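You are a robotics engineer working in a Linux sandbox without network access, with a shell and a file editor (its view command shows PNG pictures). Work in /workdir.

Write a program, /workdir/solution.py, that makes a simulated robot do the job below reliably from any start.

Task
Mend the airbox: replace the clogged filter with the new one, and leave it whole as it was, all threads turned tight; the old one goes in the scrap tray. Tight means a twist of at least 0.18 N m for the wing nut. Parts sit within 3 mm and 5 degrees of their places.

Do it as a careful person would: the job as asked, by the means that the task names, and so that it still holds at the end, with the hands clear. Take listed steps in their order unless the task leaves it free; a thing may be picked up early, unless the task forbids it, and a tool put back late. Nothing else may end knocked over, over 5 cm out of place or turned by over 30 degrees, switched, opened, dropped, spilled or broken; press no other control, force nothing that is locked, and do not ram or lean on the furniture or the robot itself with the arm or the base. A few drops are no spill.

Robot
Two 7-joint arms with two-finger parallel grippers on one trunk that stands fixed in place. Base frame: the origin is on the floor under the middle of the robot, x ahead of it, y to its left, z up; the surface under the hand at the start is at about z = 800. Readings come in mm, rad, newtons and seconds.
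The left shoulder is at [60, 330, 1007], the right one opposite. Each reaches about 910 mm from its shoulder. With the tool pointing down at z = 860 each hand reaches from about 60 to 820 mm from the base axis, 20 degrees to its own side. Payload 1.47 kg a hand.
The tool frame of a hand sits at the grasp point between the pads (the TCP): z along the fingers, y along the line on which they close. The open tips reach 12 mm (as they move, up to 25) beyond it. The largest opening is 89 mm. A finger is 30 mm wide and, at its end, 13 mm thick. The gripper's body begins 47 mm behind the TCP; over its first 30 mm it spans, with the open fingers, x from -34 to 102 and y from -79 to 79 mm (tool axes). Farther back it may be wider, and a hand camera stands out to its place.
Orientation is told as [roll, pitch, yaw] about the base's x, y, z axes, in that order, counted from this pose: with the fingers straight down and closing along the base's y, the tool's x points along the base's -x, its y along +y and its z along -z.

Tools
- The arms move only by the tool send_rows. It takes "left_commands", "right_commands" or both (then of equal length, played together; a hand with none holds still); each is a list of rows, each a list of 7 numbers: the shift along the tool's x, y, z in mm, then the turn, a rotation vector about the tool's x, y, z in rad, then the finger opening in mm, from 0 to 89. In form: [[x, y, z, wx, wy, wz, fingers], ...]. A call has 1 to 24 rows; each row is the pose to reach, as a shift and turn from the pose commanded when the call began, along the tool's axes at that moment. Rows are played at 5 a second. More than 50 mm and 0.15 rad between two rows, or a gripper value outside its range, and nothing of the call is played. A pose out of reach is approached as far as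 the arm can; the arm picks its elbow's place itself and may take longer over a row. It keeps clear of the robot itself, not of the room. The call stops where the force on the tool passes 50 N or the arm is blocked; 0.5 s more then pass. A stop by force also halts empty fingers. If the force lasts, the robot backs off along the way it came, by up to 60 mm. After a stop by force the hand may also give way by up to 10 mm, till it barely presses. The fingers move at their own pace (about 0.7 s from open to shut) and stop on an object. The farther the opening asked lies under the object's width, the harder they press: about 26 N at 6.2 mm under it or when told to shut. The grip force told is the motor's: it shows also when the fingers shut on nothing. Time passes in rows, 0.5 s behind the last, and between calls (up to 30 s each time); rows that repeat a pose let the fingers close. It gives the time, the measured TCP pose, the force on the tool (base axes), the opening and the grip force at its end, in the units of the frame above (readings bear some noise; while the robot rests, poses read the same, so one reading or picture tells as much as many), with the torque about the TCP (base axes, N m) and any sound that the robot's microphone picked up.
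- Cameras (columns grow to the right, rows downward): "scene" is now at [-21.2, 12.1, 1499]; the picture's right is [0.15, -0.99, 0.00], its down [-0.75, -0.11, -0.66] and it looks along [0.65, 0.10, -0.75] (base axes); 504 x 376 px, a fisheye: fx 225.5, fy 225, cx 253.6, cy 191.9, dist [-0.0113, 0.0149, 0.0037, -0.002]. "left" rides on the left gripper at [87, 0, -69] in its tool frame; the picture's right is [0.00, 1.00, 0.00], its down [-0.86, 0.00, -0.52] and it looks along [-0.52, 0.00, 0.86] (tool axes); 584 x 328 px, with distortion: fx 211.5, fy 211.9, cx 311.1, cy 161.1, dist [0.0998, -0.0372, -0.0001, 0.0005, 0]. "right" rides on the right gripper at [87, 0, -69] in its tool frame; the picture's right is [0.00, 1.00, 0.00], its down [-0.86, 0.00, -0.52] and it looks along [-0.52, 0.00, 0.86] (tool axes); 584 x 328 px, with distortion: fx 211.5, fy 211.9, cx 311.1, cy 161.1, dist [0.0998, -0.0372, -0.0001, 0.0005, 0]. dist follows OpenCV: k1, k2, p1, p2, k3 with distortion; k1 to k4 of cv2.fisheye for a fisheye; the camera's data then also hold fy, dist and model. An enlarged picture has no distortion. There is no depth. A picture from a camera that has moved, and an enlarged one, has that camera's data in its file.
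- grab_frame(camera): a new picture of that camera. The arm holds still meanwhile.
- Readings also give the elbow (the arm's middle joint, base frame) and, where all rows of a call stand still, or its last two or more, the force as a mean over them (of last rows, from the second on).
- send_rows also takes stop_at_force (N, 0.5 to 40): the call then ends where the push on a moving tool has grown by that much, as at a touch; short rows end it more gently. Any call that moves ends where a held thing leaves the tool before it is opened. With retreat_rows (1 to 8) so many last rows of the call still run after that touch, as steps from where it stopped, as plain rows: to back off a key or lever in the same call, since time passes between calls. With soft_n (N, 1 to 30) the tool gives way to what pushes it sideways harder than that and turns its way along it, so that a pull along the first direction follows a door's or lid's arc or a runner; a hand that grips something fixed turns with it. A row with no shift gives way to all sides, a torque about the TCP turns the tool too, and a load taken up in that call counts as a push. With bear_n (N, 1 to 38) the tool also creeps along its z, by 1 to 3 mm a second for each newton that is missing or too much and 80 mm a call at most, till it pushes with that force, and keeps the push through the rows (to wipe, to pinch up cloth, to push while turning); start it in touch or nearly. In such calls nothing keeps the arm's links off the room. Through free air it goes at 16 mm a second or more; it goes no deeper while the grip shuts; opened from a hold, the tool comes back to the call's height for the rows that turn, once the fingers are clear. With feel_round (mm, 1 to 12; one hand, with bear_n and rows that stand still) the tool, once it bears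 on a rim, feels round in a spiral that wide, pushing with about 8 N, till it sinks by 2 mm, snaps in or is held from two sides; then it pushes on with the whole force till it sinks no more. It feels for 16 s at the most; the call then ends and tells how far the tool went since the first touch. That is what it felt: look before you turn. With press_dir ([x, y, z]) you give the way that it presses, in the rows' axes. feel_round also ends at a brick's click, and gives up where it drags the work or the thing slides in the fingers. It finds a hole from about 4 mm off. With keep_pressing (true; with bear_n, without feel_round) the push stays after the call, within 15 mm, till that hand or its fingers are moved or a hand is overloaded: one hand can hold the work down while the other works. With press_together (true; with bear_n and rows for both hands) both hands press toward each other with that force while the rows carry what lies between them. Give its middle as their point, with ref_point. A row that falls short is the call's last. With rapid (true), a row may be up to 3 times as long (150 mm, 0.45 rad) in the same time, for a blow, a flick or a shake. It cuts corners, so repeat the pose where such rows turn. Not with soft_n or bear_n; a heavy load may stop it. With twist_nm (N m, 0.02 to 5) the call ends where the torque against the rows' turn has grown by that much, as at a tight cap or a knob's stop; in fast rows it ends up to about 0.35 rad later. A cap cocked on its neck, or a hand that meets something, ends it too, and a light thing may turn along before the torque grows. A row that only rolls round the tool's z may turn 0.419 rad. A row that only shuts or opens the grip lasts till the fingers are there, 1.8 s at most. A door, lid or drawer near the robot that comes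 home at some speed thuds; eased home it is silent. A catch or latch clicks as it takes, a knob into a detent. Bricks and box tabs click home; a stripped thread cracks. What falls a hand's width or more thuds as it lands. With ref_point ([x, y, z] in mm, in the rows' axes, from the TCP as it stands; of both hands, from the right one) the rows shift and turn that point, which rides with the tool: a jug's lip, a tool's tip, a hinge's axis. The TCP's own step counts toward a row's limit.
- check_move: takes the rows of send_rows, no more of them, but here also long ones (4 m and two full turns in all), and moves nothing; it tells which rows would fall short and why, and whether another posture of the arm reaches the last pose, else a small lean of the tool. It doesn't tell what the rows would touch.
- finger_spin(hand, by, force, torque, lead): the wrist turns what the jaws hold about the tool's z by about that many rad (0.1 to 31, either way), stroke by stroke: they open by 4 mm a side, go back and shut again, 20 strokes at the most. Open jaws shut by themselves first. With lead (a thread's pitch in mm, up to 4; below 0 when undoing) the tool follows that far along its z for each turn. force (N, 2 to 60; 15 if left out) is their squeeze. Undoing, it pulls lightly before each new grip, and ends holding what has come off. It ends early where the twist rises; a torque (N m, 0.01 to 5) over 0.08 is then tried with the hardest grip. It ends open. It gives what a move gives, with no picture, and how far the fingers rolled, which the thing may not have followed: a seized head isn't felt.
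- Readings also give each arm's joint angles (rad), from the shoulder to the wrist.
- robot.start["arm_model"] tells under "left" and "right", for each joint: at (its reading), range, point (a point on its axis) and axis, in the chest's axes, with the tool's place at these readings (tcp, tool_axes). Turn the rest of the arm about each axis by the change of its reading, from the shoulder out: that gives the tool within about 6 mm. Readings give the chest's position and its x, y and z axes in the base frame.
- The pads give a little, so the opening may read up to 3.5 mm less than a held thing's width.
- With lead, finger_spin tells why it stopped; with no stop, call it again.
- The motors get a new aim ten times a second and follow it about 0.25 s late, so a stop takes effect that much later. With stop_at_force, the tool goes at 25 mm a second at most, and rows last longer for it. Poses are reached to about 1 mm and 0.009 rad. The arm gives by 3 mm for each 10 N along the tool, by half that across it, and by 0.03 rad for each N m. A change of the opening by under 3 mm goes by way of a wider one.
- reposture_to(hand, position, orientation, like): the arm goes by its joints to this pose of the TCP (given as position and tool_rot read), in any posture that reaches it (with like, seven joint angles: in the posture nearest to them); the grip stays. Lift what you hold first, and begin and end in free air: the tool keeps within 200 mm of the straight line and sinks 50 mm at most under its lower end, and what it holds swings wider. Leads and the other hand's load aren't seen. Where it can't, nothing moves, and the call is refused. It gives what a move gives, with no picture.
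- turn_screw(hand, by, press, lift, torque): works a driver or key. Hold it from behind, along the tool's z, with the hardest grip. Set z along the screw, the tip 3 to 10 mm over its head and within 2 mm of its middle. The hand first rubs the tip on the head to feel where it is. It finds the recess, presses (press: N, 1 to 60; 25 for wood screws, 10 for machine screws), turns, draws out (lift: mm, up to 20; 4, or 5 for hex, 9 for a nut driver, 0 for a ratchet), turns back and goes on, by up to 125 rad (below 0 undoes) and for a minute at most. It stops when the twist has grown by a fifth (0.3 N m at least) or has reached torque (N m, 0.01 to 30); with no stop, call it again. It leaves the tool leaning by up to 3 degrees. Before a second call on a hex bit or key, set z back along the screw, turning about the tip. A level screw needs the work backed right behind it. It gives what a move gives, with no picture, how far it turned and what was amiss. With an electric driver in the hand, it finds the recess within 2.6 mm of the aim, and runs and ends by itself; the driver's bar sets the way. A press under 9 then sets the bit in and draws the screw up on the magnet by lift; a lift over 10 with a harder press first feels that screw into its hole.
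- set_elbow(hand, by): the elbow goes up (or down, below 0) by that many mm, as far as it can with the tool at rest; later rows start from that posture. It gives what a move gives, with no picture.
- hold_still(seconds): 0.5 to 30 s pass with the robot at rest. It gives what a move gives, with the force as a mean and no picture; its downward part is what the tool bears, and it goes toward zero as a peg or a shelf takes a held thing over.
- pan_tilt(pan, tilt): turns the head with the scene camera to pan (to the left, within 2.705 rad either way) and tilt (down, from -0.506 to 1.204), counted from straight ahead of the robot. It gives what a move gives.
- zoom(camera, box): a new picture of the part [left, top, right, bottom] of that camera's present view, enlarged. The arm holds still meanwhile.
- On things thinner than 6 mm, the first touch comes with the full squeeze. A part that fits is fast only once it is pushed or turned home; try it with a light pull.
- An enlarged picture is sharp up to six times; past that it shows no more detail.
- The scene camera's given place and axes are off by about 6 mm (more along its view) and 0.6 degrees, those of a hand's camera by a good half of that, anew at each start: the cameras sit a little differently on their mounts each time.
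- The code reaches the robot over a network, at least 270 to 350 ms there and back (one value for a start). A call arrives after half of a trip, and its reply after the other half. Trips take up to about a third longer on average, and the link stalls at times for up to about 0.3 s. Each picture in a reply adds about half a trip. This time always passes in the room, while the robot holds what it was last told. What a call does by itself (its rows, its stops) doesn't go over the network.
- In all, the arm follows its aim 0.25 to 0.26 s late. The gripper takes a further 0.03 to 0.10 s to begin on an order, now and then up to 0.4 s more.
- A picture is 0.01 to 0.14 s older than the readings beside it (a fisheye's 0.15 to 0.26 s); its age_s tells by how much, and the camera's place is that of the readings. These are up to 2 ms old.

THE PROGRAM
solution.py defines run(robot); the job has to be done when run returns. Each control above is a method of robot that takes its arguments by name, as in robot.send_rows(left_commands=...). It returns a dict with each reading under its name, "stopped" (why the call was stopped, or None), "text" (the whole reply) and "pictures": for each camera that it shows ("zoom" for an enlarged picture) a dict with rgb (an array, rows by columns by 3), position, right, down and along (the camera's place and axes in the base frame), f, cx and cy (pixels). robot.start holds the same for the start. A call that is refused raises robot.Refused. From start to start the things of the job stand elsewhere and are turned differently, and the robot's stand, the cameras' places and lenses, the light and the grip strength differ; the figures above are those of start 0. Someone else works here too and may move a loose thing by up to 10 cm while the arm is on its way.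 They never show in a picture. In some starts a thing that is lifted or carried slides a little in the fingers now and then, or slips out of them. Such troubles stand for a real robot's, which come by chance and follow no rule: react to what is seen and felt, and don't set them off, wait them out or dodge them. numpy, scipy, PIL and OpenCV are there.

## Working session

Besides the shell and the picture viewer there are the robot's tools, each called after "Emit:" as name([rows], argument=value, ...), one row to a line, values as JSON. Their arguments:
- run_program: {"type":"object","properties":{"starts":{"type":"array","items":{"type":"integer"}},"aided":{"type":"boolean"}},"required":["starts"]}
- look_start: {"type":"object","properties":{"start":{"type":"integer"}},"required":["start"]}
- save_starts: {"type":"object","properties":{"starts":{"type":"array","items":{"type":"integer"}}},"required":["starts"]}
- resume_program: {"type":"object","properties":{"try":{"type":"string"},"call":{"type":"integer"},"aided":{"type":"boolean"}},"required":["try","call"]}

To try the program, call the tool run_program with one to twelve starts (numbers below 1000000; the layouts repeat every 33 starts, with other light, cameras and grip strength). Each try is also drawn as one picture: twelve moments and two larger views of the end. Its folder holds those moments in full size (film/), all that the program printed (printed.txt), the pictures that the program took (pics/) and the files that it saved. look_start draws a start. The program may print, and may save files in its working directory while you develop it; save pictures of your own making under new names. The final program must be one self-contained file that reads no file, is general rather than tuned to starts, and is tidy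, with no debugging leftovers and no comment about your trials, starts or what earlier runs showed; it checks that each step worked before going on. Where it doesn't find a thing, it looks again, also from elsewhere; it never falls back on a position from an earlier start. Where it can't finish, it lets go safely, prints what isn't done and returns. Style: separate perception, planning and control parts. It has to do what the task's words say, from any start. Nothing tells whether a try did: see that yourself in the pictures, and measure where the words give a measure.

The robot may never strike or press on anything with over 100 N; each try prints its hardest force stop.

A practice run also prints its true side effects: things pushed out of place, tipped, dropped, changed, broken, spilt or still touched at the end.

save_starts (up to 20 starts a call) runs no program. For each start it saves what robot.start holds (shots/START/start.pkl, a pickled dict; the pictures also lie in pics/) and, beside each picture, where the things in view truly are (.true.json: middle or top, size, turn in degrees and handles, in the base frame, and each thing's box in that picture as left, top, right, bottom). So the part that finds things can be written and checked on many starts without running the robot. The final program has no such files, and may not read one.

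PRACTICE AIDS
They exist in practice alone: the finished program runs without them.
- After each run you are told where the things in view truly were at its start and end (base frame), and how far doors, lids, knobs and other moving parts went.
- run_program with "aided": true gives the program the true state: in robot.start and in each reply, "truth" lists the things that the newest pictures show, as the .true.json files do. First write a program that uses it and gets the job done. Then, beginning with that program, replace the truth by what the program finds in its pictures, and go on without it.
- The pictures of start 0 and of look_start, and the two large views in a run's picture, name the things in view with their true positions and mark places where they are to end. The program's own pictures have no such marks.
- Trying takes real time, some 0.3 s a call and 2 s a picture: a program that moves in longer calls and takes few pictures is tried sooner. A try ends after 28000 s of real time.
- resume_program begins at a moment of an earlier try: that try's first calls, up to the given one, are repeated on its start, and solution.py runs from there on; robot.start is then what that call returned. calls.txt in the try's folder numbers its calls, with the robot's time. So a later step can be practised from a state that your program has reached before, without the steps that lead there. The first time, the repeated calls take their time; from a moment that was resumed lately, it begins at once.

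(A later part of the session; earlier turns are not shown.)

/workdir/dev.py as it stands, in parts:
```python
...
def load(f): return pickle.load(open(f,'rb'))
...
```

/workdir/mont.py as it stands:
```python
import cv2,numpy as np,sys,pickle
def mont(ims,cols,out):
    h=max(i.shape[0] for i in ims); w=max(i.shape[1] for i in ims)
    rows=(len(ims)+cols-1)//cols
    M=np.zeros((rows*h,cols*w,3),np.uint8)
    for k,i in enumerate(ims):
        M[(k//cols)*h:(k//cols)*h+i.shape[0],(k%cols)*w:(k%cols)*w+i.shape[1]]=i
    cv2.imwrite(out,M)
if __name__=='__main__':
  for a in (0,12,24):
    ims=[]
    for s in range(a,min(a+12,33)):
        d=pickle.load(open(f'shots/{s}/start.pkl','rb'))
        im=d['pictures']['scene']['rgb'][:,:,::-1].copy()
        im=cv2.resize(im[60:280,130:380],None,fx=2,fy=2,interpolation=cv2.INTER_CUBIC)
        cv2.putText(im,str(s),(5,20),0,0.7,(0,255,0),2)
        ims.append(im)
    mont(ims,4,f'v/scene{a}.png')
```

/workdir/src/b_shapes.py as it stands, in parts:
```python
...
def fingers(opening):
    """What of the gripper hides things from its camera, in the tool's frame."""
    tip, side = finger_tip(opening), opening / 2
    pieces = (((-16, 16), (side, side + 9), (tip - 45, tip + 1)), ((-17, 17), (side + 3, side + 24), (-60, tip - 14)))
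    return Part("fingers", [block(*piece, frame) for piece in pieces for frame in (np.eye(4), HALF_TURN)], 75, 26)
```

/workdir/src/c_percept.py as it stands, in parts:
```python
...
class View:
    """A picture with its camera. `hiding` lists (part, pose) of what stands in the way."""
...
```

```bash
cd /workdir && tail -c +29001 src/e_control.py; cat hook.py; cat dev.py
```

```text
emove_nut),
             ("take off the cover", lambda: mechanic.park(COVER)),
             ("put the clogged filter in the scrap tray", lambda: mechanic.scrap(OLD_FILTER)),
             ("put in the new filter", lambda: mechanic.seat(NEW_FILTER)),
             ("put the cover back", lambda: mechanic.seat(COVER)),
             ("put the wing nut back and turn it tight", mechanic.refit_nut)]
    for index, (_, step) in enumerate(steps):
        try:
            step()
        except (Trouble, robot.Refused) as trouble:
            print(f"Stopped: {trouble}. Not done: {'; '.join(name for name, _ in steps[index:])}.")
            break
    else:
        print("The airbox is mended.")
    mechanic.let_go()

# ---------------- development hook (never in the final file)
import pickle as _pk, time as _tm
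np.set_printoptions(precision=2,suppress=True,linewidth=220)
_S=dict(t=0,truth={},n=0,call=0,depth=0,tt={})
_NAMES={'wing nut':'wing nut','cover':'grey airbox cover','new filter':'new filter','clogged filter':'clogged filter','scrap tray':'scrap tray'}
def _ps(T): return 'None' if T is None else '[%.1f %.1f %.1f y%.0f t%.1f]'%(*T[:3,3],np.degrees(yaw_of(T)),np.degrees(tilt_of(T)))
def _tr(part):
    t=_S['truth'].get(_NAMES.get(part.name))
    return '' if t is None else 'TRUE[%d %d %d y%d t%d]@%d'%(*t['centre'][:2],t['foot_top_z'][0],t['yaw'],t['tilt'],_S['tt'][t['name']])
def _log(*a): print('%3d %5.1f'%(_S['call'],_S['t']),' '*_S['depth'],*a,flush=True)
class _Proxy:
    def __init__(s,r): s._r=r; s.start=r.start; s.Refused=r.Refused
    def __getattr__(s,n):
        f=getattr(s._r,n)
        def g(**k):
            try: r=f(**k)
            except s.Refused as e: _log('REFUSED',n,e); raise
            _S['call']+=1; _S['t']=r.get('time_s',_S['t'])
            for t in r.get('truth',[]):
                if 'centre' in t:
                    o=_S['truth'].get(t['name'])
                    if o and t['name'] in _NAMES.values() and _S.get('held')!=t['name'] and np.linalg.norm(np.subtract(o['centre'],t['centre']))>6: _log('JUMP',t['name'],o['centre'],'->',t['centre'],'tilt',t['tilt'])
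                    _S['truth'][t['name']]=t; _S['tt'][t['name']]=_S['call']
            x=[l for l in r['text'].split('\n') if any(w in l for w in('out of reach','sound','heard','thud','click','crack'))]
            st=r.get('stopped')
            if st and 'changed by as much' in st: st=None
            if st or x: _log('!',n,(st or '')[:150],x or '')
            return r
        return g
def _wrap(cls,name,after=None,before=None):
    f=getattr(cls,name); static=isinstance(cls.__dict__[name],staticmethod)
    def g(*a,**k):
        if before: before(*a,**k)
        _S['depth']+=1
        try: r=f(*a,**k)
        except Trouble as e:
            if not getattr(e,'told',0): e.told=1; _log('EXC',name,type(e).__name__,e)
            raise
        finally: _S['depth']-=1
        if after: after(r,*a,**k)
        return r
    setattr(cls,name,staticmethod(g) if static else g)
def _save(v,arm,*a,**k):
    _S['n']+=1; _S['view']=v
    _pk.dump(dict(picture={**v.picture,'rgb':cv2.imencode('.png',v.picture['rgb'])[1]},frame=v.frame,tool=arm.aim,measured=arm.measured,opening=arm.opening,truth=dict(_S['truth']),things=[(p.name,f) for p,f in _S['m'].bench.places.items()],box=_S['m'].bench.box),open('v%03d.pkl'%_S['call'],'wb'))
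_wrap(Arm,'close_up',_save); _wrap(Arm,'overview',_save)
_wrap(Lookout,'measure',lambda r,s,arm,p,g,**k:_log('measure',p.name,_ps(r),'%.2f'%(likeness(_S['view'],p,g if r is None else r,s.bench.things(p))[0]),'guess',_ps(g),_tr(p)))
_wrap(Lookout,'in_hand',lambda r,arm,p,h:_log('in_hand',p.name,*(['None'] if r is None else ['d',inverse(r)[:3,3]-inverse(h)[:3,3],'rot',np.degrees(Rotation.from_matrix(r[:3,:3].T@h[:3,:3]).as_rotvec()),_ps(arm.aim@inverse(r)),'%.2f'%likeness(_S['view'],p,arm.aim@inverse(r))[0]]),'open',arm.opening,_tr(p)))
_wrap(Lookout,'find_all',lambda r,s,a:_log('found',_ps(s.bench.box),[(p.name,_ps(f)) for p,f in s.bench.places.items()]))
_cal=calibrate
def calibrate(mount,tools,seen,box,bench):
    m,b=_cal(mount,tools,seen,box,bench)
    if len(tools)>=8: _S['cal']=(inverse(mount)@m,[carry(t@m@s,95*UP)-carry(b,95*UP) for t,s in zip(tools,seen)])
    return m,b
_wrap(Mechanic,'survey',lambda r,s:_log('survey',s.arm.side,_ps(s.bench.box),_tr(COVER),'mount',*([_S['cal'][0][:3,3],'res',np.array(_S['cal'][1]).T.round(1).tolist()] if 'cal' in _S else []),'edges',[(round(np.degrees(np.arctan2(o[1],o[0]))),int(d)) for o,d in s.bench.edges],'q',s.arm.joints))
_wrap(Mechanic,'find',lambda r,s,p:_log('find',p.name,_ps(s.bench.places[p]),_tr(p)))
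def _take(r,s,p,pl):
    _S['held']=_NAMES[p.name]; _log('TOOK',p.name,'tilt %.0f wind %.1f stretch %.2f'%(180-np.degrees(tilt_of(r)),s.arm.reach.wind(s.arm.aim),s.arm.reach.stretch(s.arm.aim)),'open',s.arm.opening,'F',s.arm.force,'q',s.arm.joints)
_wrap(Mechanic,'take',_take)
def _put(r,s,p,*a): _S['held']=None; _log('PUT',p.name,_ps(s.bench.places[p]),_tr(p))
_wrap(Mechanic,'put',_put)
_wrap(Mechanic,'lower',lambda r,s,t,**k:r and _log('touch z %.1f of %.1f'%(s.arm.measured[2,3],t[2,3]),'F',s.arm.force,_tr(s.in_hand) if s.in_hand else ''))
_wrap(Mechanic,'stroke',lambda r,s,a,**k:_log('stroke %.2f z %.1f'%(a,s.arm.aim[2,3]),r,'open',s.arm.opening,'F',s.arm.force,'T',s.arm.torque[2],_tr(NUT)))
_wrap(Mechanic,'nut_is_free',lambda r,s:_log('free',r))
_wrap(Mechanic,'pull_tight',lambda r,s:_log('tight',r,s.arm.torque,s.arm.force,_tr(NUT)))
_init=Mechanic.__init__
def _i(s,robot): _S['m']=s; _init(s,robot)
Mechanic.__init__=_i
_run=run
def run(robot):
    t=_tm.process_time(); _run(_Proxy(robot)); _log('END cpu %.0f'%(_tm.process_time()-t),[_tr(p) for p in(NUT,COVER,NEW_FILTER,OLD_FILTER,TRAY)])
import pickle,glob,sys,time,os
src=''.join(open(f).read() for f in sorted(glob.glob('/workdir/src/[a-z]_*.py')))
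exec(compile(src,'src','exec'))
from mont import mont
np.set_printoptions(precision=3,suppress=True,linewidth=200)
def load(f): return pickle.load(open(f,'rb'))
def draw(view,things,scale=1,text='',cols=((0,255,0),(255,255,0),(255,0,255),(0,255,255))):
    im=cv2.resize(view.picture['rgb'][:,:,::-1].copy(),None,fx=scale,fy=scale,interpolation=cv2.INTER_CUBIC)
    for i,(p,f) in enumerate(things):
        pts,_,seen=visible_edges(view,p,f,things[:i]+things[i+1:])
        for u in (view.project(pts[seen])+0.5)*scale-0.5:
            if abs(u).max()<1e4: cv2.circle(im,(int(round(u[0]*8)),int(round(u[1]*8))),5,cols[i%len(cols)],-1,cv2.LINE_AA,3)
    cv2.putText(im,text,(5,18),0,0.55,(0,255,0),1)
    return im
def ps(T): return np.r_[T[:3,3].round(2),np.degrees(yaw_of(T)).round(1),np.degrees(tilt_of(T)).round(1)]

import json
def rpy(r): return Rotation.from_euler('xyz',r).as_matrix()@FINGERS_DOWN
def shot(s):
    d=load(f'/workdir/shots/{s}/start.pkl'); th={}
    for c in ['scene','left','right']:
        for t in json.load(open(f'/workdir/shots/{s}/pics/000_{c}.true.json'))['things']:
            if 'centre' in t: th.setdefault(t['name'],t)
    V=[View(d['pictures']['scene'])]+[View(d['pictures'][h],hiding=[(fingers(89),pose(d[h+'_position'],rpy(d[h+'_tool_rot'])))]) for h in('left','right')]
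    return d,V,th
```

Emit:
run_program(starts=[0,1], aided=true)

```text
start 0: the program ran to its end; ended at 533 s after 273 calls; force stops 0; side effects: none; picture: runs/020_start0/film.png
truly, at the start (base frame, mm): new filter middle [788.0, 101.0, 829.0], turned -101.0 degrees; grey airbox cover middle [651.0, 127.0, 870.0], turned -135.0 degrees; wing nut middle [651.0, 127.0, 917.0], turned -135.0 degrees; scrap tray top [528.0, -10.0, 804.0], turned -137.0 degrees; scrap tray middle [528.0, -10.0, 815.0], turned -137.0 degrees
truly, at the end (base frame, mm): new filter middle [650.0, 127.0, 859.0], turned -101.0 degrees; grey airbox cover middle [651.0, 127.0, 869.0], turned -136.0 degrees; wing nut middle [651.0, 127.0, 917.0], turned 144.0 degrees; clogged filter middle [526.0, -13.0, 833.0], turned -135.0 degrees; scrap tray top [528.0, -10.0, 804.0], turned -137.0 degrees; scrap tray middle [528.0, -10.0, 815.0], turned -137.0 degrees
truly, parts that move: gear selector star turns from 0 (shut) to 216 (open) degrees: 0 at the start, 0 to 0 on the way, 0 at the end; crankshaft turns from 0 (shut) to 360 (open) degrees: 0 at the start, 0 to 0 on the way, 0 at the end; main shaft turns from 0 (shut) to 360 (open) degrees: 0 at the start, 0 to 0 on the way, 0 at the end
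E[653 127 929 y-127 t0]@209
212 396.7   touch z 945.9 of 935.0 F [ 0.2 -0.8 -0.3] TRUE[652 129 920 y-127 t0]@212
214 397.7   in_hand wing nut d [ 0.17 -0.01 -0.14] rot [ 0.02  0.05 -0.12] [651.1 128.6 927.2 y-128 t0.4] 0.49 open 14.9 TRUE[653 130 928 y-127 t0]@214
217 405.1   touch z 939.8 of 934.9 F [ 0.8 -2.   0.2] TRUE[651 127 914 y-127 t0]@217
220 408.7  PUT wing nut [650.7 127.3 914.1 y-128 t0.0] TRUE[651 127 914 y-127 t0]@220
221 408.7  measure wing nut [650.2 127.1 913.5 y-128 t0.1] 0.53 guess [650.7 127.3 914.1 y-128 t0.0] TRUE[651 127 914 y-127 t0]@221
224 413.8  measure wing nut [650.6 127.1 914.4 y53 t0.0] 0.58 guess [650.7 127.3 914.1 y0 t0.0] TRUE[651 127 914 y-127 t0]@224
230 426.4  stroke -2.83 z 939.4 True open 14.8 F [-3.5  1.7  4.7] T -0.01 TRUE[651 127 913 y71 t0]@230
232 433.4  stroke -3.14 z 938.9 True open 14.7 F [-1.8  1.5  3.9] T -0.01 TRUE[651 127 913 y-110 t0]@232
236 440.6  free False
237 443.6  stroke -3.14 z 939.6 True open 14.8 F [-2.9 -2.3  0.8] T 0.01 TRUE[651 127 912 y70 t0]@237
239 449.8  stroke -3.14 z 939.1 True open 14.7 F [-2.1  2.7  2.5] T 0.02 TRUE[651 127 912 y-110 t0]@239
241 457.2  stroke -3.14 z 938.6 True open 15.0 F [-0.8 -0.4  0.2] T -0.04 TRUE[651 127 912 y71 t0]@241
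243 464.4  stroke -3.14 z 938.1 True open 14.9 F [-2.9 -0.5  0. ] T 0.03 TRUE[651 127 911 y-110 t0]@243
245 470.6  stroke -3.14 z 937.6 True open 14.9 F [-2.4  0.   0. ] T 0.04 TRUE[651 127 910 y70 t0]@245
247 476.8  stroke -3.14 z 937.1 True open 14.8 F [-2.4 -0.9 -0.2] T 0.0 TRUE[651 127 910 y-110 t0]@247
249 482.9  stroke -3.14 z 936.6 True open 14.8 F [ 2.9  1.1 -0.4] T 0.01 TRUE[651 127 910 y71 t0]@249
251 489.1  stroke -3.14 z 936.1 True open 14.8 F [ 0.   0.5 -0.4] T -0.03 TRUE[651 127 909 y-109 t0]@251
253 495.4  stroke -3.14 z 935.6 True open 14.9 F [-4.3  0.8  1.8] T 0.01 TRUE[651 127 909 y71 t0]@253
255 502.4  stroke -3.14 z 935.1 True open 14.6 F [-0.5 -0.3  0.9] T -0.02 TRUE[651 127 908 y-108 t0]@255
257 508.1   ! send_rows stopped in row 6 (left hand): the torque grew by the amount asked; the commanded pose is now the measured one 
257 508.1  stroke -3.14 z 935.9 False open 14.8 F [-1.4  0.9  0.7] T 0.07 TRUE[651 127 908 y-170 t0]@257
267 522.9  tight True [-0.12 -0.13  0.38] [-1.5  0.7  1. ] TRUE[651 127 908 y144 t0]@267
The airbox is mended.
273 532.6  END cpu 83 ['TRUE[651 127 908 y144 t0]@273', 'TRUE[651 127 831 y-136 t0]@273', 'TRUE[650 127 830 y-101 t0]@273', 'TRUE[526 -13 804 y-135 t0]@223', 'TRUE[528 -10 800 y-137 t0]@273']

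start 1: the program ran to its end; ended at 276 s after 126 calls; force stops 0; side effects: af cover on the floor; picture: runs/020_start1/film.png
truly, at the start (base frame, mm): new filter middle [598.0, 169.0, 829.0], turned 163.0 degrees; grey airbox cover middle [544.0, 21.0, 870.0], turned -135.0 degrees; wing nut middle [544.0, 21.0, 917.0], turned -135.0 degrees; scrap tray top [407.0, -161.0, 804.0], turned -170.0 degrees; scrap tray middle [407.0, -161.0, 815.0], turned -170.0 degrees
truly, at the end (base frame, mm): new filter middle [598.0, 169.0, 829.0], turned 163.0 degrees; grey airbox cover middle [427.0, 119.0, 42.0], turned -135.0 degrees; wing nut middle [663.0, 64.0, 809.0], turned -154.0 degrees; clogged filter middle [544.0, 21.0, 859.0], turned -135.0 degrees; scrap tray top [407.0, -161.0, 804.0], turned -170.0 degrees; scrap tray middle [407.0, -161.0, 815.0], turned -170.0 degrees
truly, parts that move: gear selector star turns from 0 (shut) to 216 (open) degrees: 0 at the start, 0 to 0 on the way, 0 at the end; crankshaft turns from 0 (shut) to 360 (open) degrees: 0 at the start, 0 to 0 on the way, 0 at the end
23 t0]@75
 77 185.9  free True
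 82 191.7   measure wing nut [545.3 21.4 914.2 y-124 t0.0] 0.60 guess [544.5 21.3 914.1 y-140 t0.0] TRUE[545 21 914 y-124 t0]@82
 86 197.1   measure wing nut [545.3 22.0 914.1 y-124 t0.0] 0.60 guess [545.3 21.4 914.2 y-124 t0.0] TRUE[545 21 914 y-124 t0]@86
 90 202.4   measure wing nut [544.4 21.3 914.1 y-124 t0.0] 0.67 guess [545.3 22.0 914.1 y-124 t0.0] TRUE[545 21 914 y-124 t0]@90
 91 205.2  TOOK wing nut tilt 0 wind 1.5 stretch 0.82 open 14.8 F [-0.4  0.8 -0.1] q [1.021, 0.422, -0.553, 1.628, 0.237, 1.157, 1.395]
 94 209.3   in_hand wing nut d [-3.41 -0.11  2.44] rot [ 0.02 -0.5   0.2 ] [658.8 62.6 887.6 y-154 t0.5] 0.59 open 14.8 TRUE[660 64 892 y-154 t0]@94
 97 219.1   touch z 825.9 of 821.5 F [0.1 0.  0.6] TRUE[664 64 800 y-154 t0]@97
100 223.1  PUT wing nut [661.9 64.0 800.1 y-154 t0.0] TRUE[663 64 800 y-154 t0]@100
101 223.1  measure wing nut [663.8 64.5 799.4 y-154 t0.1] 0.73 guess [661.9 64.0 800.1 y-154 t0.0] TRUE[663 64 800 y-154 t0]@101
105 232.2   measure cover [545.3 20.9 830.7 y0 t0.0] 0.62 guess [544.5 21.3 831.1 y0 t0.0] TRUE[544 21 831 y-135 t0]@105
109 237.5   measure cover [544.5 21.0 831.1 y0 t0.0] 0.62 guess [545.3 20.9 830.7 y0 t0.0] TRUE[544 21 831 y-135 t0]@109
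110 240.1  TOOK cover tilt 0 wind 0.0 stretch 0.81 open 36.4 F [ 0.8  1.1 -0.2] q [0.747, 0.4, -0.215, 1.667, 0.093, 1.084, -0.017]
113 245.1   in_hand cover d [ 0.1  -0.02 -0.43] rot [-0.04  0.21  0.  ] [425.8 120.9 890.5 y0 t0.2] 0.67 open 36.4 TRUE[424 120 891 y-135 t0]@113
116 253.8   touch z 887.1 of 878.9 F [-0.4  0.9  0.4] TRUE[425 121 800 y-135 t0]@116
117 255.4   ! send_rows  ['heard: thud, thud']
119 257.7  PUT cover [425.7 120.9 800.1 y0 t0.0] TRUE[427 119 0 y-135 t90]@119
120 257.7  measure cover None 0.04 guess [425.7 120.9 800.1 y0 t0.0] TRUE[427 119 0 y-135 t90]@120
122 257.7   measure cover [476.9 102.8 842.1 y130 t90.0] 0.52 guess [478.0 103.5 842.2 y130 t90.0] TRUE[427 119 0 y-135 t90]@122
122 257.7  find cover [476.9 102.8 842.1 y130 t90.0] TRUE[427 119 0 y-135 t90]@122
122 257.7   EXC take Trouble no way to take the cover and put it where it belongs
Stopped: no way to take the cover and put it where it belongs. Not done: take off the cover; put the clogged filter in the scrap tray; put in the new filter; put the cover back; put the wing nut back and turn it tight.
126 275.4  END cpu 70 ['TRUE[663 64 800 y-154 t0]@126', 'TRUE[427 119 0 y-135 t90]@126', 'TRUE[598 169 800 y163 t0]@126', '', 'TRUE[407 -161 800 y-170 t0]@126']
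```

```bash
cd /workdir && cat runs/020_start1/printed.txt | cut -c1-330; ls runs/020_start1 runs/020_start1/film; cat runs/020_start0/printed.txt | cut -c1-300 | head -90
```

```text
  0   0.0  found [541.4 26.7 799.8 y46 t0.0] [('new filter', '[593.1 176.6 800.0 y0 t0.0]'), ('scrap tray', '[406.4 -163.2 800.2 y9 t0.0]')]
 32  72.3  survey left [544.5 21.3 800.1 y45 t0.0] TRUE[544 21 831 y-135 t0]@32 mount [ 0.65 -1.84 -0.43] res [[-0.4, 0.8, -0.2, 0.2, 0.3, 0.8, 0.4, -1.1, -1.6], [0.3, 1.9, 0.7, 0.8, -1.5, -0.8, -0.1, 0.1, -1.9], [1.1, -0.0, -1.1, -0.0, -0.8, -1.3, 1.4, 0.0, 1.7]] edges [] q [1.152, 0.436, -0.785, 1.395, 0.307, 1.435, 2.204]
 34  72.3   measure new filter [596.9 168.0 800.2 y-0 t0.4] 0.40 guess [596.8 168.1 800.1 y0 t0.0] TRUE[598 169 800 y163 t0]@34
 34  72.3  find new filter [596.9 168.0 800.1 y-0 t0.0] TRUE[598 169 800 y163 t0]@34
 36  72.3   measure scrap tray [404.0 -166.8 800.8 y10 t0.8] 0.54 guess [403.9 -164.8 800.5 y10 t0.0] TRUE[407 -161 800 y-170 t0]@36
 36  72.3  find scrap tray [404.0 -166.8 800.1 y10 t0.0] TRUE[407 -161 800 y-170 t0]@36
 39  86.6  measure wing nut [545.7 21.5 907.9 y45 t0.0] 0.62 guess [544.5 21.3 908.1 y0 t0.0] TRUE[544 21 908 y-135 t0]@39
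 45  97.9  stroke 0.21 z 935.1 True open 14.4 F [-1.6  1.6 -0.3] T -0.05 TRUE[544 21 908 y-123 t0]@45
 47 104.3  stroke 3.14 z 935.6 True open 14.7 F [-0.6  2.5 -0.7] T 0.04 TRUE[544 21 908 y58 t0]@47
 49 110.8  stroke 3.14 z 936.1 True open 14.8 F [-0.8  0.3  4.2] T -0.02 TRUE[544 21 909 y-123 t0]@49
 51 117.6  stroke 3.14 z 936.6 True open 14.8 F [0.2 2.3 3. ] T -0.02 TRUE[544 21 909 y57 t0]@51
 53 120.3  free False
 55 126.5  stroke 3.14 z 937.1 True open 14.8 F [ 0.  -1.7  0.7] T 0.04 TRUE[544 21 910 y-123 t0]@55
 57 132.6  stroke 3.14 z 937.6 True open 14.9 F [-1.4  2.5  1. ] T 0.01 TRUE[544 21 910 y57 t0]@57
 59 139.1  stroke 3.14 z 938.1 True open 14.8 F [-0.2 -0.1  2.1] T 0.04 TRUE[544 21 911 y-123 t0]@59
 61 145.4  stroke 3.14 z 938.6 True open 15.2 F [-0.8  1.5  2.6] T -0.02 TRUE[544 21 911 y57 t0]@61
 63 148.2  free False
 65 154.3  stroke 3.14 z 939.1 True open 14.7 F [ 0.4 -1.6  0.5] T 0.04 TRUE[544 21 912 y-123 t0]@65
 67 161.1  stroke 3.14 z 939.6 True open 14.7 F [-3.  -0.5  1. ] T -0.03 TRUE[544 21 912 y57 t0]@67
 69 167.5  stroke 3.14 z 940.1 True open 14.9 F [-0.5 -0.1 -2.2] T 0.03 TRUE[544 21 913 y-123 t0]@69
 71 174.0  stroke 3.14 z 940.6 True open 14.8 F [1.  3.1 2.7] T -0.04 TRUE[544 21 913 y57 t0]@71
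 73 176.7  free False
 75 183.2  stroke 3.14 z 941.1 True open 14.8 F [-0.3  1.1  0.4] T -0.01 TRUE[545 21 914 y-123 t0]@75
 77 185.9  free True
 82 191.7   measure wing nut [545.3 21.4 914.2 y-124 t0.0] 0.60 guess [544.5 21.3 914.1 y-140 t0.0] TRUE[545 21 914 y-124 t0]@82
 86 197.1   measure wing nut [545.3 22.0 914.1 y-124 t0.0] 0.60 guess [545.3 21.4 914.2 y-124 t0.0] TRUE[545 21 914 y-124 t0]@86
 90 202.4   measure wing nut [544.4 21.3 914.1 y-124 t0.0] 0.67 guess [545.3 22.0 914.1 y-124 t0.0] TRUE[545 21 914 y-124 t0]@90
 91 205.2  TOOK wing nut tilt 0 wind 1.5 stretch 0.82 open 14.8 F [-0.4  0.8 -0.1] q [1.021, 0.422, -0.553, 1.628, 0.237, 1.157, 1.395]
 94 209.3   in_hand wing nut d [-3.41 -0.11  2.44] rot [ 0.02 -0.5   0.2 ] [658.8 62.6 887.6 y-154 t0.5] 0.59 open 14.8 TRUE[660 64 892 y-154 t0]@94
 97 219.1   touch z 825.9 of 821.5 F [0.1 0.  0.6] TRUE[664 64 800 y-154 t0]@97
100 223.1  PUT wing nut [661.9 64.0 800.1 y-154 t0.0] TRUE[663 64 800 y-154 t0]@100
101 223.1  measure wing nut [663.8 64.5 799.4 y-154 t0.1] 0.73 guess [661.9 64.0 800.1 y-154 t0.0] TRUE[663 64 800 y-154 t0]@101
105 232.2   measure cover [545.3 20.9 830.7 y0 t0.0] 0.62 guess [544.5 21.3 831.1 y0 t0.0] TRUE[544 21 831 y-135 t0]@105
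109 237.5   measure cover [544.5 21.0 831.1 y0 t0.0] 0.62 guess [545.3 20.9 830.7 y0 t0.0] TRUE[544 21 831 y-135 t0]@109
110 240.1  TOOK cover tilt 0 wind 0.0 stretch 0.81 open 36.4 F [ 0.8  1.1 -0.2] q [0.747, 0.4, -0.215, 1.667, 0.093, 1.084, -0.017]
113 245.1   in_hand cover d [ 0.1  -0.02 -0.43] rot [-0.04  0.21  0.  ] [425.8 120.9 890.5 y0 t0.2] 0.67 open 36.4 TRUE[424 120 891 y-135 t0]@113
116 253.8   touch z 887.1 of 878.9 F [-0.4  0.9  0.4] TRUE[425 121 800 y-135 t0]@116
117 255.4   ! send_rows  ['heard: thud, thud']
119 257.7  PUT cover [425.7 120.9 800.1 y0 t0.0] TRUE[427 119 0 y-135 t90]@119
120 257.7  measure cover None 0.04 guess [425.7 120.9 800.1 y0 t0.0] TRUE[427 119 0 y-135 t90]@120
122 257.7   measure cover [476.9 102.8 842.1 y130 t90.0] 0.52 guess [478.0 103.5 842.2 y130 t90.0] TRUE[427 119 0 y-135 t90]@122
122 257.7  find cover [476.9 102.8 842.1 y130 t90.0] TRUE[427 119 0 y-135 t90]@122
122 257.7   EXC take Trouble no way to take the cover and put it where it belongs
Stopped: no way to take the cover and put it where it belongs. Not done: take off the cover; put the clogged filter in the scrap tray; put in the new filter; put the cover back; put the wing nut back and turn it tight.
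126 275.4  END cpu 70 ['TRUE[663 64 800 y-154 t0]@126', 'TRUE[427 119 0 y-135 t90]@126', 'TRUE[598 169 800 y163 t0]@126', '', 'TRUE[407 -161 800 y-170 t0]@126']
runs/020_start1:
calls.txt
film
film.png
pics
printed.txt
solution.py
v005.pkl
v006.pkl
v009.pkl
v012.pkl
v015.pkl
v018.pkl
v021.pkl
v022.pkl
v025.pkl
v028.pkl
v031.pkl
v032.pkl
v033.pkl
v034.pkl
v035.pkl
v036.pkl
v039.pkl
v082.pkl
v086.pkl
v090.pkl
v094.pkl
v101.pkl
v105.pkl
v109.pkl
v113.pkl
v120.pkl
v121.pkl
v122.pkl

runs/020_start1/film:
00_0s.png
01_44s.png
02_57s.png
03_76s.png
04_93s.png
05_108s.png
06_133s.png
07_151s.png
08_180s.png
09_213s.png
10_242s.png
11_276s.png
  0   0.0  found [653.7 135.9 800.4 y44 t0.0] [('new filter', '[794.9 109.7 800.2 y0 t0.0]'), ('scrap tray', '[529.4 -17.2 800.5 y42 t0.0]')]
 32  72.5  survey left [650.7 127.3 800.1 y45 t0.0] TRUE[651 127 831 y-135 t0]@32 mount [ 1.76 -1.72  1.74] res [[0.8, -0.6, -0.1, 0.1, 0.3, -0.8, 0.9, 0.1, -0.7], [0.1, 0.5, -1.3, 0.5, -0.2, 0.7, -0.2, 0.3, -0.9], [-0.3, -1.5, 0.4, 0.5, -0.4, -0.6, -0.1, 1.1, 2.4]] edges [(135, 139)] q [0.81, 0.716
 34  72.5   measure new filter [788.6 99.9 802.4 y-0 t0.3] 0.82 guess [789.9 99.3 800.3 y0 t0.0] TRUE[788 101 800 y-101 t0]@34
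 34  72.5  find new filter [788.6 99.9 800.1 y-0 t0.0] TRUE[788 101 800 y-101 t0]@34
 36  72.5   measure scrap tray [526.6 -11.8 802.7 y43 t0.9] 0.53 guess [526.1 -11.5 801.2 y43 t0.0] TRUE[528 -10 800 y-137 t0]@36
 36  72.5  find scrap tray [526.6 -11.8 800.1 y43 t0.0] TRUE[528 -10 800 y-137 t0]@36
 39  86.7  measure wing nut [650.8 126.4 908.0 y45 t0.1] 0.59 guess [650.7 127.3 908.1 y0 t0.0] TRUE[651 127 908 y-135 t0]@39
 45  97.3  stroke 0.45 z 935.1 True open 14.9 F [-2.2  2.1  2.3] T 0.0 TRUE[651 127 908 y-112 t0]@45
 47 103.5  stroke 3.14 z 935.6 True open 14.9 F [-1.3 -0.6  3.4] T -0.02 TRUE[651 127 908 y67 t0]@47
 49 109.7  stroke 3.14 z 936.1 True open 14.7 F [-3.   0.5  0.7] T 0.01 TRUE[651 127 909 y-116 t0]@49
 51 116.0  stroke 3.14 z 936.6 True open 14.8 F [ 0.1 -2.7  1. ] T -0.02 TRUE[651 127 909 y62 t0]@51
 53 118.6  free False
 55 125.6  stroke 3.14 z 937.1 True open 14.9 F [-2.4 -1.  -0.7] T -0.04 TRUE[651 127 910 y-119 t0]@55
 57 132.0  stroke 3.14 z 937.6 True open 15.0 F [-0.4  1.2  0.4] T 0.01 TRUE[651 127 910 y59 t0]@57
 59 138.2  stroke 3.14 z 938.1 True open 14.8 F [-0.3  0.3  3.1] T -0.01 TRUE[651 127 911 y-122 t0]@59
 61 144.4  stroke 3.14 z 938.6 True open 14.8 F [ 1.2 -1.6 -1.1] T 0.02 TRUE[651 127 911 y57 t0]@61
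 63 147.0  free False
 65 153.6  stroke 3.14 z 939.1 True open 14.7 F [-1.1 -0.3  2.4] T 0.02 TRUE[651 127 912 y-123 t0]@65
 67 159.8  stroke 3.14 z 939.6 True open 15.1 F [ 0.4 -0.1  0.1] T -0.01 TRUE[651 127 912 y56 t0]@67
 69 165.9  stroke 3.14 z 940.1 True open 14.7 F [ 1.8 -3.1  0.3] T 0.01 TRUE[651 127 913 y-124 t0]@69
 71 172.1  stroke 3.14 z 940.6 True open 14.9 F [-2.4  0.1  0.7] T 0.0 TRUE[651 127 913 y56 t0]@71
 73 174.8  free False
 75 180.9  stroke 3.14 z 941.1 True open 14.7 F [-1.5 -1.9  2.1] T 0.03 TRUE[651 128 914 y-125 t0]@75
 77 183.5  free True
 82 189.2   measure wing nut [651.1 126.8 913.9 y-128 t0.0] 0.52 guess [650.7 127.3 914.1 y-126 t0.0] TRUE[651 127 914 y-127 t0]@82
 86 194.3   measure wing nut [650.8 125.8 914.2 y-128 t0.0] 0.62 guess [651.1 126.8 913.9 y-128 t0.0] TRUE[651 127 914 y-127 t0]@86
 87 196.8  TOOK wing nut tilt 0 wind 1.2 stretch 0.89 open 14.8 F [-0.6 -0.9  0.1] q [0.78, 0.653, -0.663, 1.333, 0.403, 1.29, 1.023]
 90 200.7   in_hand wing nut d [-0.55  0.14 -0.61] rot [ 0.05  0.26 -0.76] [708.0 226.4 890.7 y-127 t0.3] 0.56 open 14.8 TRUE[706 229 890 y-127 t0]@90
 93 210.2   touch z 826.3 of 818.4 F [-0.5  0.5 -0.8] TRUE[708 227 800 y-127 t0]@93
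 96 213.8  PUT wing nut [708.2 226.9 800.1 y-128 t0.0] TRUE[708 227 800 y-127 t0]@96
 97 213.8  measure wing nut [708.1 227.3 800.2 y-128 t0.0] 0.72 guess [708.2 226.9 800.1 y-128 t0.0] TRUE[708 227 800 y-127 t0]@97
101 220.4   measure cover [651.2 127.6 831.8 y0 t0.0] 0.78 guess [650.7 127.3 831.1 y0 t0.0] TRUE[651 127 831 y-135 t0]@101
105 225.4   measure cover [650.5 126.5 833.0 y0 t0.0] 0.72 guess [651.2 127.6 831.8 y0 t0.0] TRUE[651 127 831 y-135 t0]@105
107 228.8  TOOK cover tilt 20 wind 0.3 stretch 0.75 open 36.5 F [-0.1 -0.1  0.6] q [0.826, 0.394, -0.518, 1.836, 0.112, 0.635, 0.297]
109 232.5   ! send_rows stopped in row 7 (left hand): the held thing left the tool; the commanded pose is now the measured one 
109 232.5   EXC put Astray the cover slipped out of the fingers
110 232.5   measure cover [649.0 123.7 829.9 y0 t0.6] 0.76 guess [650.7 127.3 831.1 y0 t0.0] TRUE[650 128 831 y-137 t0]@110
110 232.5  find cover [649.0 123.7 829.9 y0 t0.0] TRUE[650 128 831 y-137 t0]@110
114 237.8   measure cover [650.6 127.6 831.9 y0 t0.0] 0.79 guess [649.0 123.7 829.9 y0 t0.0] TRUE[650 128 831 y-137 t0]@114
118 242.7   measure cover [651.1 127.9 832.4 y0 t0.0] 0.74 guess [650.6 127.6 831.9 y0 t0.0] TRUE[650 128 831 y-137 t0]@118
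119 245.4  TOOK cover tilt 20 wind 0.3 stretch 0.75 open 36.8 F [0.8 0.5 0.7] q [0.792, 0.386, -0.48, 1.838, 0.084, 0.634, 0.316]
122 250.2   in_hand cover d [ 1.33  0.03 -1.62] rot [0.03 0.21 0.  ] [701.0 -9.0 892.0 y0 t0.2] 0.71 open 36.8 TRUE[699 -11 889 y-137 t0]@122
125 258.6   touch z 888.7 of 881.0 F [0.  0.2 1. ] TRUE[700 -9 800 y-137 t0]@125
128 262.4  PUT cover [700.3 -8.9 800.1 y0 t0.0] TRUE[700 -9 800 y-137 t0]@128
129 262.4  measure cover [700.3 -9.0 800.7 y0 t0.0] 0.74 guess [700.3 -8.9 800.1 y0 t0.0] TRUE[700 -9 800 y-137 t0]@129
133 268.6   measure clogged filter [651.3 128.0 831.2 y0 t0.0] 0.68 guess [650.7 127.3 830.1 y0 t0.0] TRUE[650 127 830 y-135 t0]@133
137 273.9   measure clogged filter [651.9 128.4 831.0 y-0 t0.0] 0.65 guess [651.3 128.0 831.2 y0 t0.0] TRUE[650 127 830 y-135 t0]@137
138 276.4  TOOK clogged filter tilt 0 wind 1.1 stretch 0.87 open 55.7 F [ 0.6 -0.9  1.6] q [0.656, 0.642, -0.445, 1.44, 0.291, 1.124, 0.949]
141 281.3   in_hand clogged filter d [-0.1   0.02 -0.33] rot [ 0.05 -0.62  0.  ] [526.6 -11.9 890.4 y-0 t0.6] 0.72 open 55.7 TRUE[525 -12 889 y-135 t0]@141
142 281.3   measure scrap tray None 0.25 guess [526.6 -11.8 800.1 y43 t0.0] TRUE[528 -10 800 y-137 t0]@142
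145 292.9   touch z 860.9 of 850.3 F [0.9 0.1 0.3] TRUE[526 -13 804 y-135 t0]@145
148 296.6  PUT clogged filter [526.6 -11.8 804.1 y0 t0.0] TRUE[526 -13 804 y-135 t0]@148
149 296.6  measure clogged filter [527.1 -12.2 805.5 y-0 t0.1] 0.74 guess [526.6 -11.8 804.1 y0 t0.0] TRUE[526 -13 804 y-135 t0]@149
153 302.4   measure new filter [788.1 101.1 800.4 y-0 t0.0] 0.76 guess [788.6 99.9 800.1 y-0 t0.0] TRUE[788 101 800 y-101 t0]@153
157 308.2   measure new filter [788.4 101.5 801.2 y-0 t0.0] 0.81 guess [788.1 101.1 800.4 y-0 t0.0] TRUE[788 101 800 y-101 t0]@157
158 310.7  TOOK new filter tilt 20 wind 0.0 stretch 0.94 open 55.5 F [ 0.  -0.1  0.6] q [0.407, 0.937, -0.168, 1.075, 0.157, 0.791, -0.023]
160 313.8   in_hand new filter d [-0.13  0.03 -0.25] rot [0.03 0.05 0.  ] [650.5 127.4 938.8 y0 t0.1] 0.82 open 55.5 TRUE[650 129 937 y-101 t0]@160
164 322.4   touch z 889.1 of 883.3 F [-0.3 -0.4  0. ] TRUE[651 127 830 y-101 t0]@164
167 326.0  PUT new filter [650.7 127.3 830.1 y-0 t0.0] TRUE[651 127 830 y-101 t0]@167
168 326.0  measure new filter [651.5 127.3 831.5 y-0 t0.3] 0.79 guess [650.7 127.3 830.1 y-0 t0.0] TRUE[651 127 830 y-101 t0]@168
172 332.5   measure cover [700.0 -9.1 801.0 y0 t0.0] 0.75 guess [700.3 -9.0 800.7 y0 t0.0] TRUE[700 -9 800 y-137 t0]@172
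176 337.4   measure cover [700.4 -9.4 801.1 y0 t0.0] 0.73 guess [700.0 -9.1 801.0 y0 t0.0] TRUE[700 -9 800 y-137 t0]@176
177 340.0  TOOK cover tilt 20 wind 0.5 stretch 0.90 open 36.7 F [ 0.2 -0.8  0.2] q [0.691, 0.754, -0.234, 1.3, -0.031, 0.796, 0.562]
179 343.2   in_hand cover d [ 0.79  0.03 -0.83] rot [ 0.03 -0.15  0.  ] [651.2 127.3 939.7 y0 t0.1] 0.73 open 36.7 TRUE[652 127 938 y-137 t0]@179
183 353.3   touch z 921.7 of 915.9 F [-0.4 -0.5  0.7] TRUE[651 127 831 y-137 t0]@183
186 356.9  PUT cover [650.7 127.3 831.1 y0 t0.0] TRUE[651 127 831 y-137 t0]@186
187 356.9  measure cover [651.6 126.5 832.3 y0 t0.1] 0.80 guess [650.7 127.3 831.1 y0 t0.0] TRUE[651 127 831 y-137 t0]@187
191 362.4   measure wing nut [707.9 227.4 800.2 y-128 t0.0] 0.74 guess [708.1 227.3 800.2 y-128 t0.0] TRUE[708 227 800 y-127 t0]@191
195 369.7   measure wing nut [708.7 227.3 801.3 y-128 t0.0] 0.73 guess [707.9 227.4 800.2 y-128 t0.0] TRUE[708 227 800 y-127 t0]@195
196 372.1  TOOK wing nut tilt 0 wind 1.1 stretch 0.90 open 14.9 F [ 0.2  0.3 -0.8] q [0.372, 0.808, -0.314, 1.311, 0.258, 1.061, 0.941]
198 374.7   in_hand wing nut d [-0.72  0.11 -0.47] rot [ 0.04 -0.33  0.18] [650.3 126.7 939.1 y-128 t0.3] 0.53 open 14.9 TRUE[652 128 940 y-127 t0]@198
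202 382.3   touch z 946.6 of 935.6 F [ 0.7 -0.5  0.2] TRUE[652 128 920 y-127 t0]@202
204 383.2   in_hand wing nut d [ 0.27 -0.   -0.28] rot [0.03 0.04 0.13] [650.9 127.2 927.3 y-128 t0.2] 0.52 open 14.9 TRUE[652 129 926 y-127 t0]@204
207 389.3   touch z 946.6 of 935.3 F [-0.7  0.5 -0.2] TRUE[653 128 921 y-127 t0]@207
209 390.3   in_hand wing nut d [ 0.29 -0.01 -0.28] rot [0.02 0.04 0.23] [652.4 128.0 927.3 y-128 t0.3] 0.50 open 14.9 TRUE[653 127 929 y-127 t0]@209
212 396.7   touch z 945.9 of 935.0 F [ 0.2 -0.8 -0.3] TRUE[652 129 920 y-127 t0]@212
214 397.7   in_hand wing nut d [ 0.17 -0.01 -0.14] rot [ 0.02  0.05 -0.12] [651.1 128.6 927.2 y-128 t0.4] 0.49 open 14.9 TRUE[653 130 928 y-127 t0]@214
217 405.1   touch z 939.8 of 934.9 F [ 0.8 -2.   0.2] TRUE[651 127 914 y-127 t0]@217
220 408.7  PUT wing nut [650.7 127.3 914.1 y-128 t0.0] TRUE[651 127 914 y-127 t0]@220
221 408.7  measure wing nut [650.2 127.1 913.5 y-128 t0.1] 0.53 guess [650.7 127.3 914.1 y-128 t0.0] TRUE[651 127 914 y-127 t0]@221
224 413.8  measure wing nut [650.6 127.1 914.4 y53 t0.0] 0.58 guess [650.7 127.3 914.1 y0 t0.0] TRUE[651 127 914 y-127 t0]@224
230 426.4  stroke -2.83 z 939.4 True open 14.8 F [-3.5  1.7  4.7] T -0.01 TRUE[651 127 913 y71 t0]@230
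232 433.4  stroke -3.14 z 938.9 True open 14.7 F [-1.8  1.5  3.9] T -0.01 TRUE[651 127 913 y-110 t0]@232
236 440.6  free False
237 443.6  stroke -3.14 z 939.6 True open 14.8 F [-2.9 -2.3  0.8] T 0.01 TRUE[651 127 912 y70 t0]@237
239 449.8  stroke -3.14 z 939.1 True open 14.7 F [-2.1  2.7  2.5] T 0.02 TRUE[651 127 912 y-110 t0]@239
241 457.2  stroke -3.14 z 938.6 True open 15.0 F [-0.8 -0.4  0.2] T -0.04 TRUE[651 127 912 y71 t0]@241
243 464.4  stroke -3.14 z 938.1 True open 14.9 F [-2.9 -0.5  0. ] T 0.03 TRUE[651 127 911 y-110 t0]@243
245 470.6  stroke -3.14 z 937.6 True open 14.9 F [-2.4  0.   0. ] T 0.04 TRUE[651 127 910 y70 t0]@245
247 476.8  stroke -3.14 z 937.1 True open 14.8 F [-2.4 -0.9 -0.2] T 0.0 TRUE[651 127 910 y-110 t0]@247
```

View /workdir/runs/020_start1/film.png

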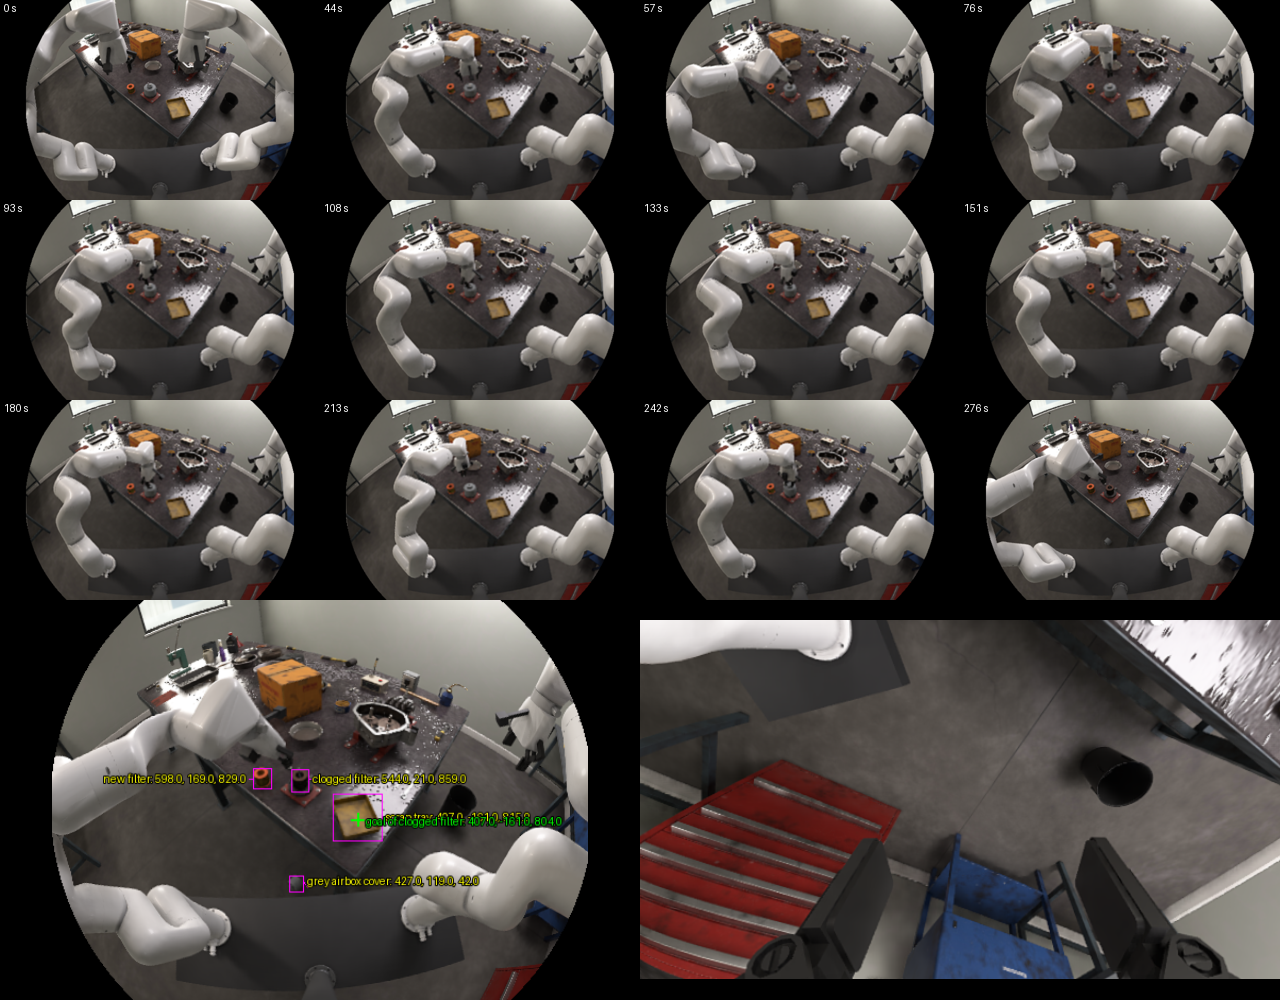

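```bash
cd /workdir && cat mont.py t6.py; cat > t8.py <<'E'
from dev import *
def lv(run,n):
    d=load(f'runs/{run}/v{n:03d}.pkl'); p=dict(d['picture']); p['rgb']=cv2.imdecode(p['rgb'],1)
    return View(p,d['frame'],[(fingers(d['opening']),d['tool'])]),d
if __name__=='__main__':
    ims=[]
    for n in (5,21,31,121):
        v,d=lv('020_start1',n)
        ims.append(cv2.resize(v.picture['rgb'][:,:,::-1],(700,394)))
    cv2.imwrite('v/a.png',np.vstack([np.hstack(ims[:2]),np.hstack(ims[2:])]))
E
python3 t8.py
```

```text
import cv2,numpy as np,sys,pickle
def mont(ims,cols,out):
    h=max(i.shape[0] for i in ims); w=max(i.shape[1] for i in ims)
    rows=(len(ims)+cols-1)//cols
    M=np.zeros((rows*h,cols*w,3),np.uint8)
    for k,i in enumerate(ims):
        M[(k//cols)*h:(k//cols)*h+i.shape[0],(k%cols)*w:(k%cols)*w+i.shape[1]]=i
    cv2.imwrite(out,M)
if __name__=='__main__':
  for a in (0,12,24):
    ims=[]
    for s in range(a,min(a+12,33)):
        d=pickle.load(open(f'shots/{s}/start.pkl','rb'))
        im=d['pictures']['scene']['rgb'][:,:,::-1].copy()
        im=cv2.resize(im[60:280,130:380],None,fx=2,fy=2,interpolation=cv2.INTER_CUBIC)
        cv2.putText(im,str(s),(5,20),0,0.7,(0,255,0),2)
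        ims.append(im)
    mont(ims,4,f'v/scene{a}.png')
from dev import *
from multiprocessing import Pool
ANG=np.radians(np.arange(0,360,1.5)); OFF=np.arange(70,330,3.0); AL=np.arange(-195,200,10.0)
def lines(v,c):
    out,along=heading(ANG),heading(ANG+np.pi/2)
    P=c+out[:,None,None]*OFF[:,None,None]+along[:,None,None]*AL[:,None]
    u=v.project(P); n=unit((v.project(P+along[:,None,None])-u)[...,::-1]*[1,-1])
    r=(sample(v.edge_field(1.0),u)*doubled(n)).real
    return r.reshape(len(ANG),len(OFF),4,-1).mean(-1)
def f(s):
    d,V,th=shot(s); t=th['grey airbox cover']; c=np.array([*t['centre'][:2],800.]); a=np.radians(t['yaw']-90)
    R=[lines(v,c) for v in V[1:]]
    S=np.sort(np.max([maximum_filter(r,(3,5,1),mode='wrap') for r in R],0),-1)
    o=f'{s:2d} '
    for S in [np.sort(r,-1)[...,:3].mean(-1) for r in R]:
        near=(abs(wrap(ANG-a))<0.3)[:,None]&(OFF>90)&(OFF<200)
        i,j=np.unravel_index(np.argmax(S*near),S.shape); o+='| true %.2f (%.1f,%d) '%(S[i,j],np.degrees(wrap(ANG[i]-a)),OFF[j])
        i,j=np.unravel_index(np.argmax(S*~(abs(wrap(ANG-a))<0.3)[:,None]),S.shape); o+='other %.2f (%4d,%d) '%(S[i,j],np.degrees(wrap(ANG[i]-a)),OFF[j])
    return o
if __name__=='__main__':
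    for o in Pool(2).imap(f,range(33)): print(o,flush=True)
```

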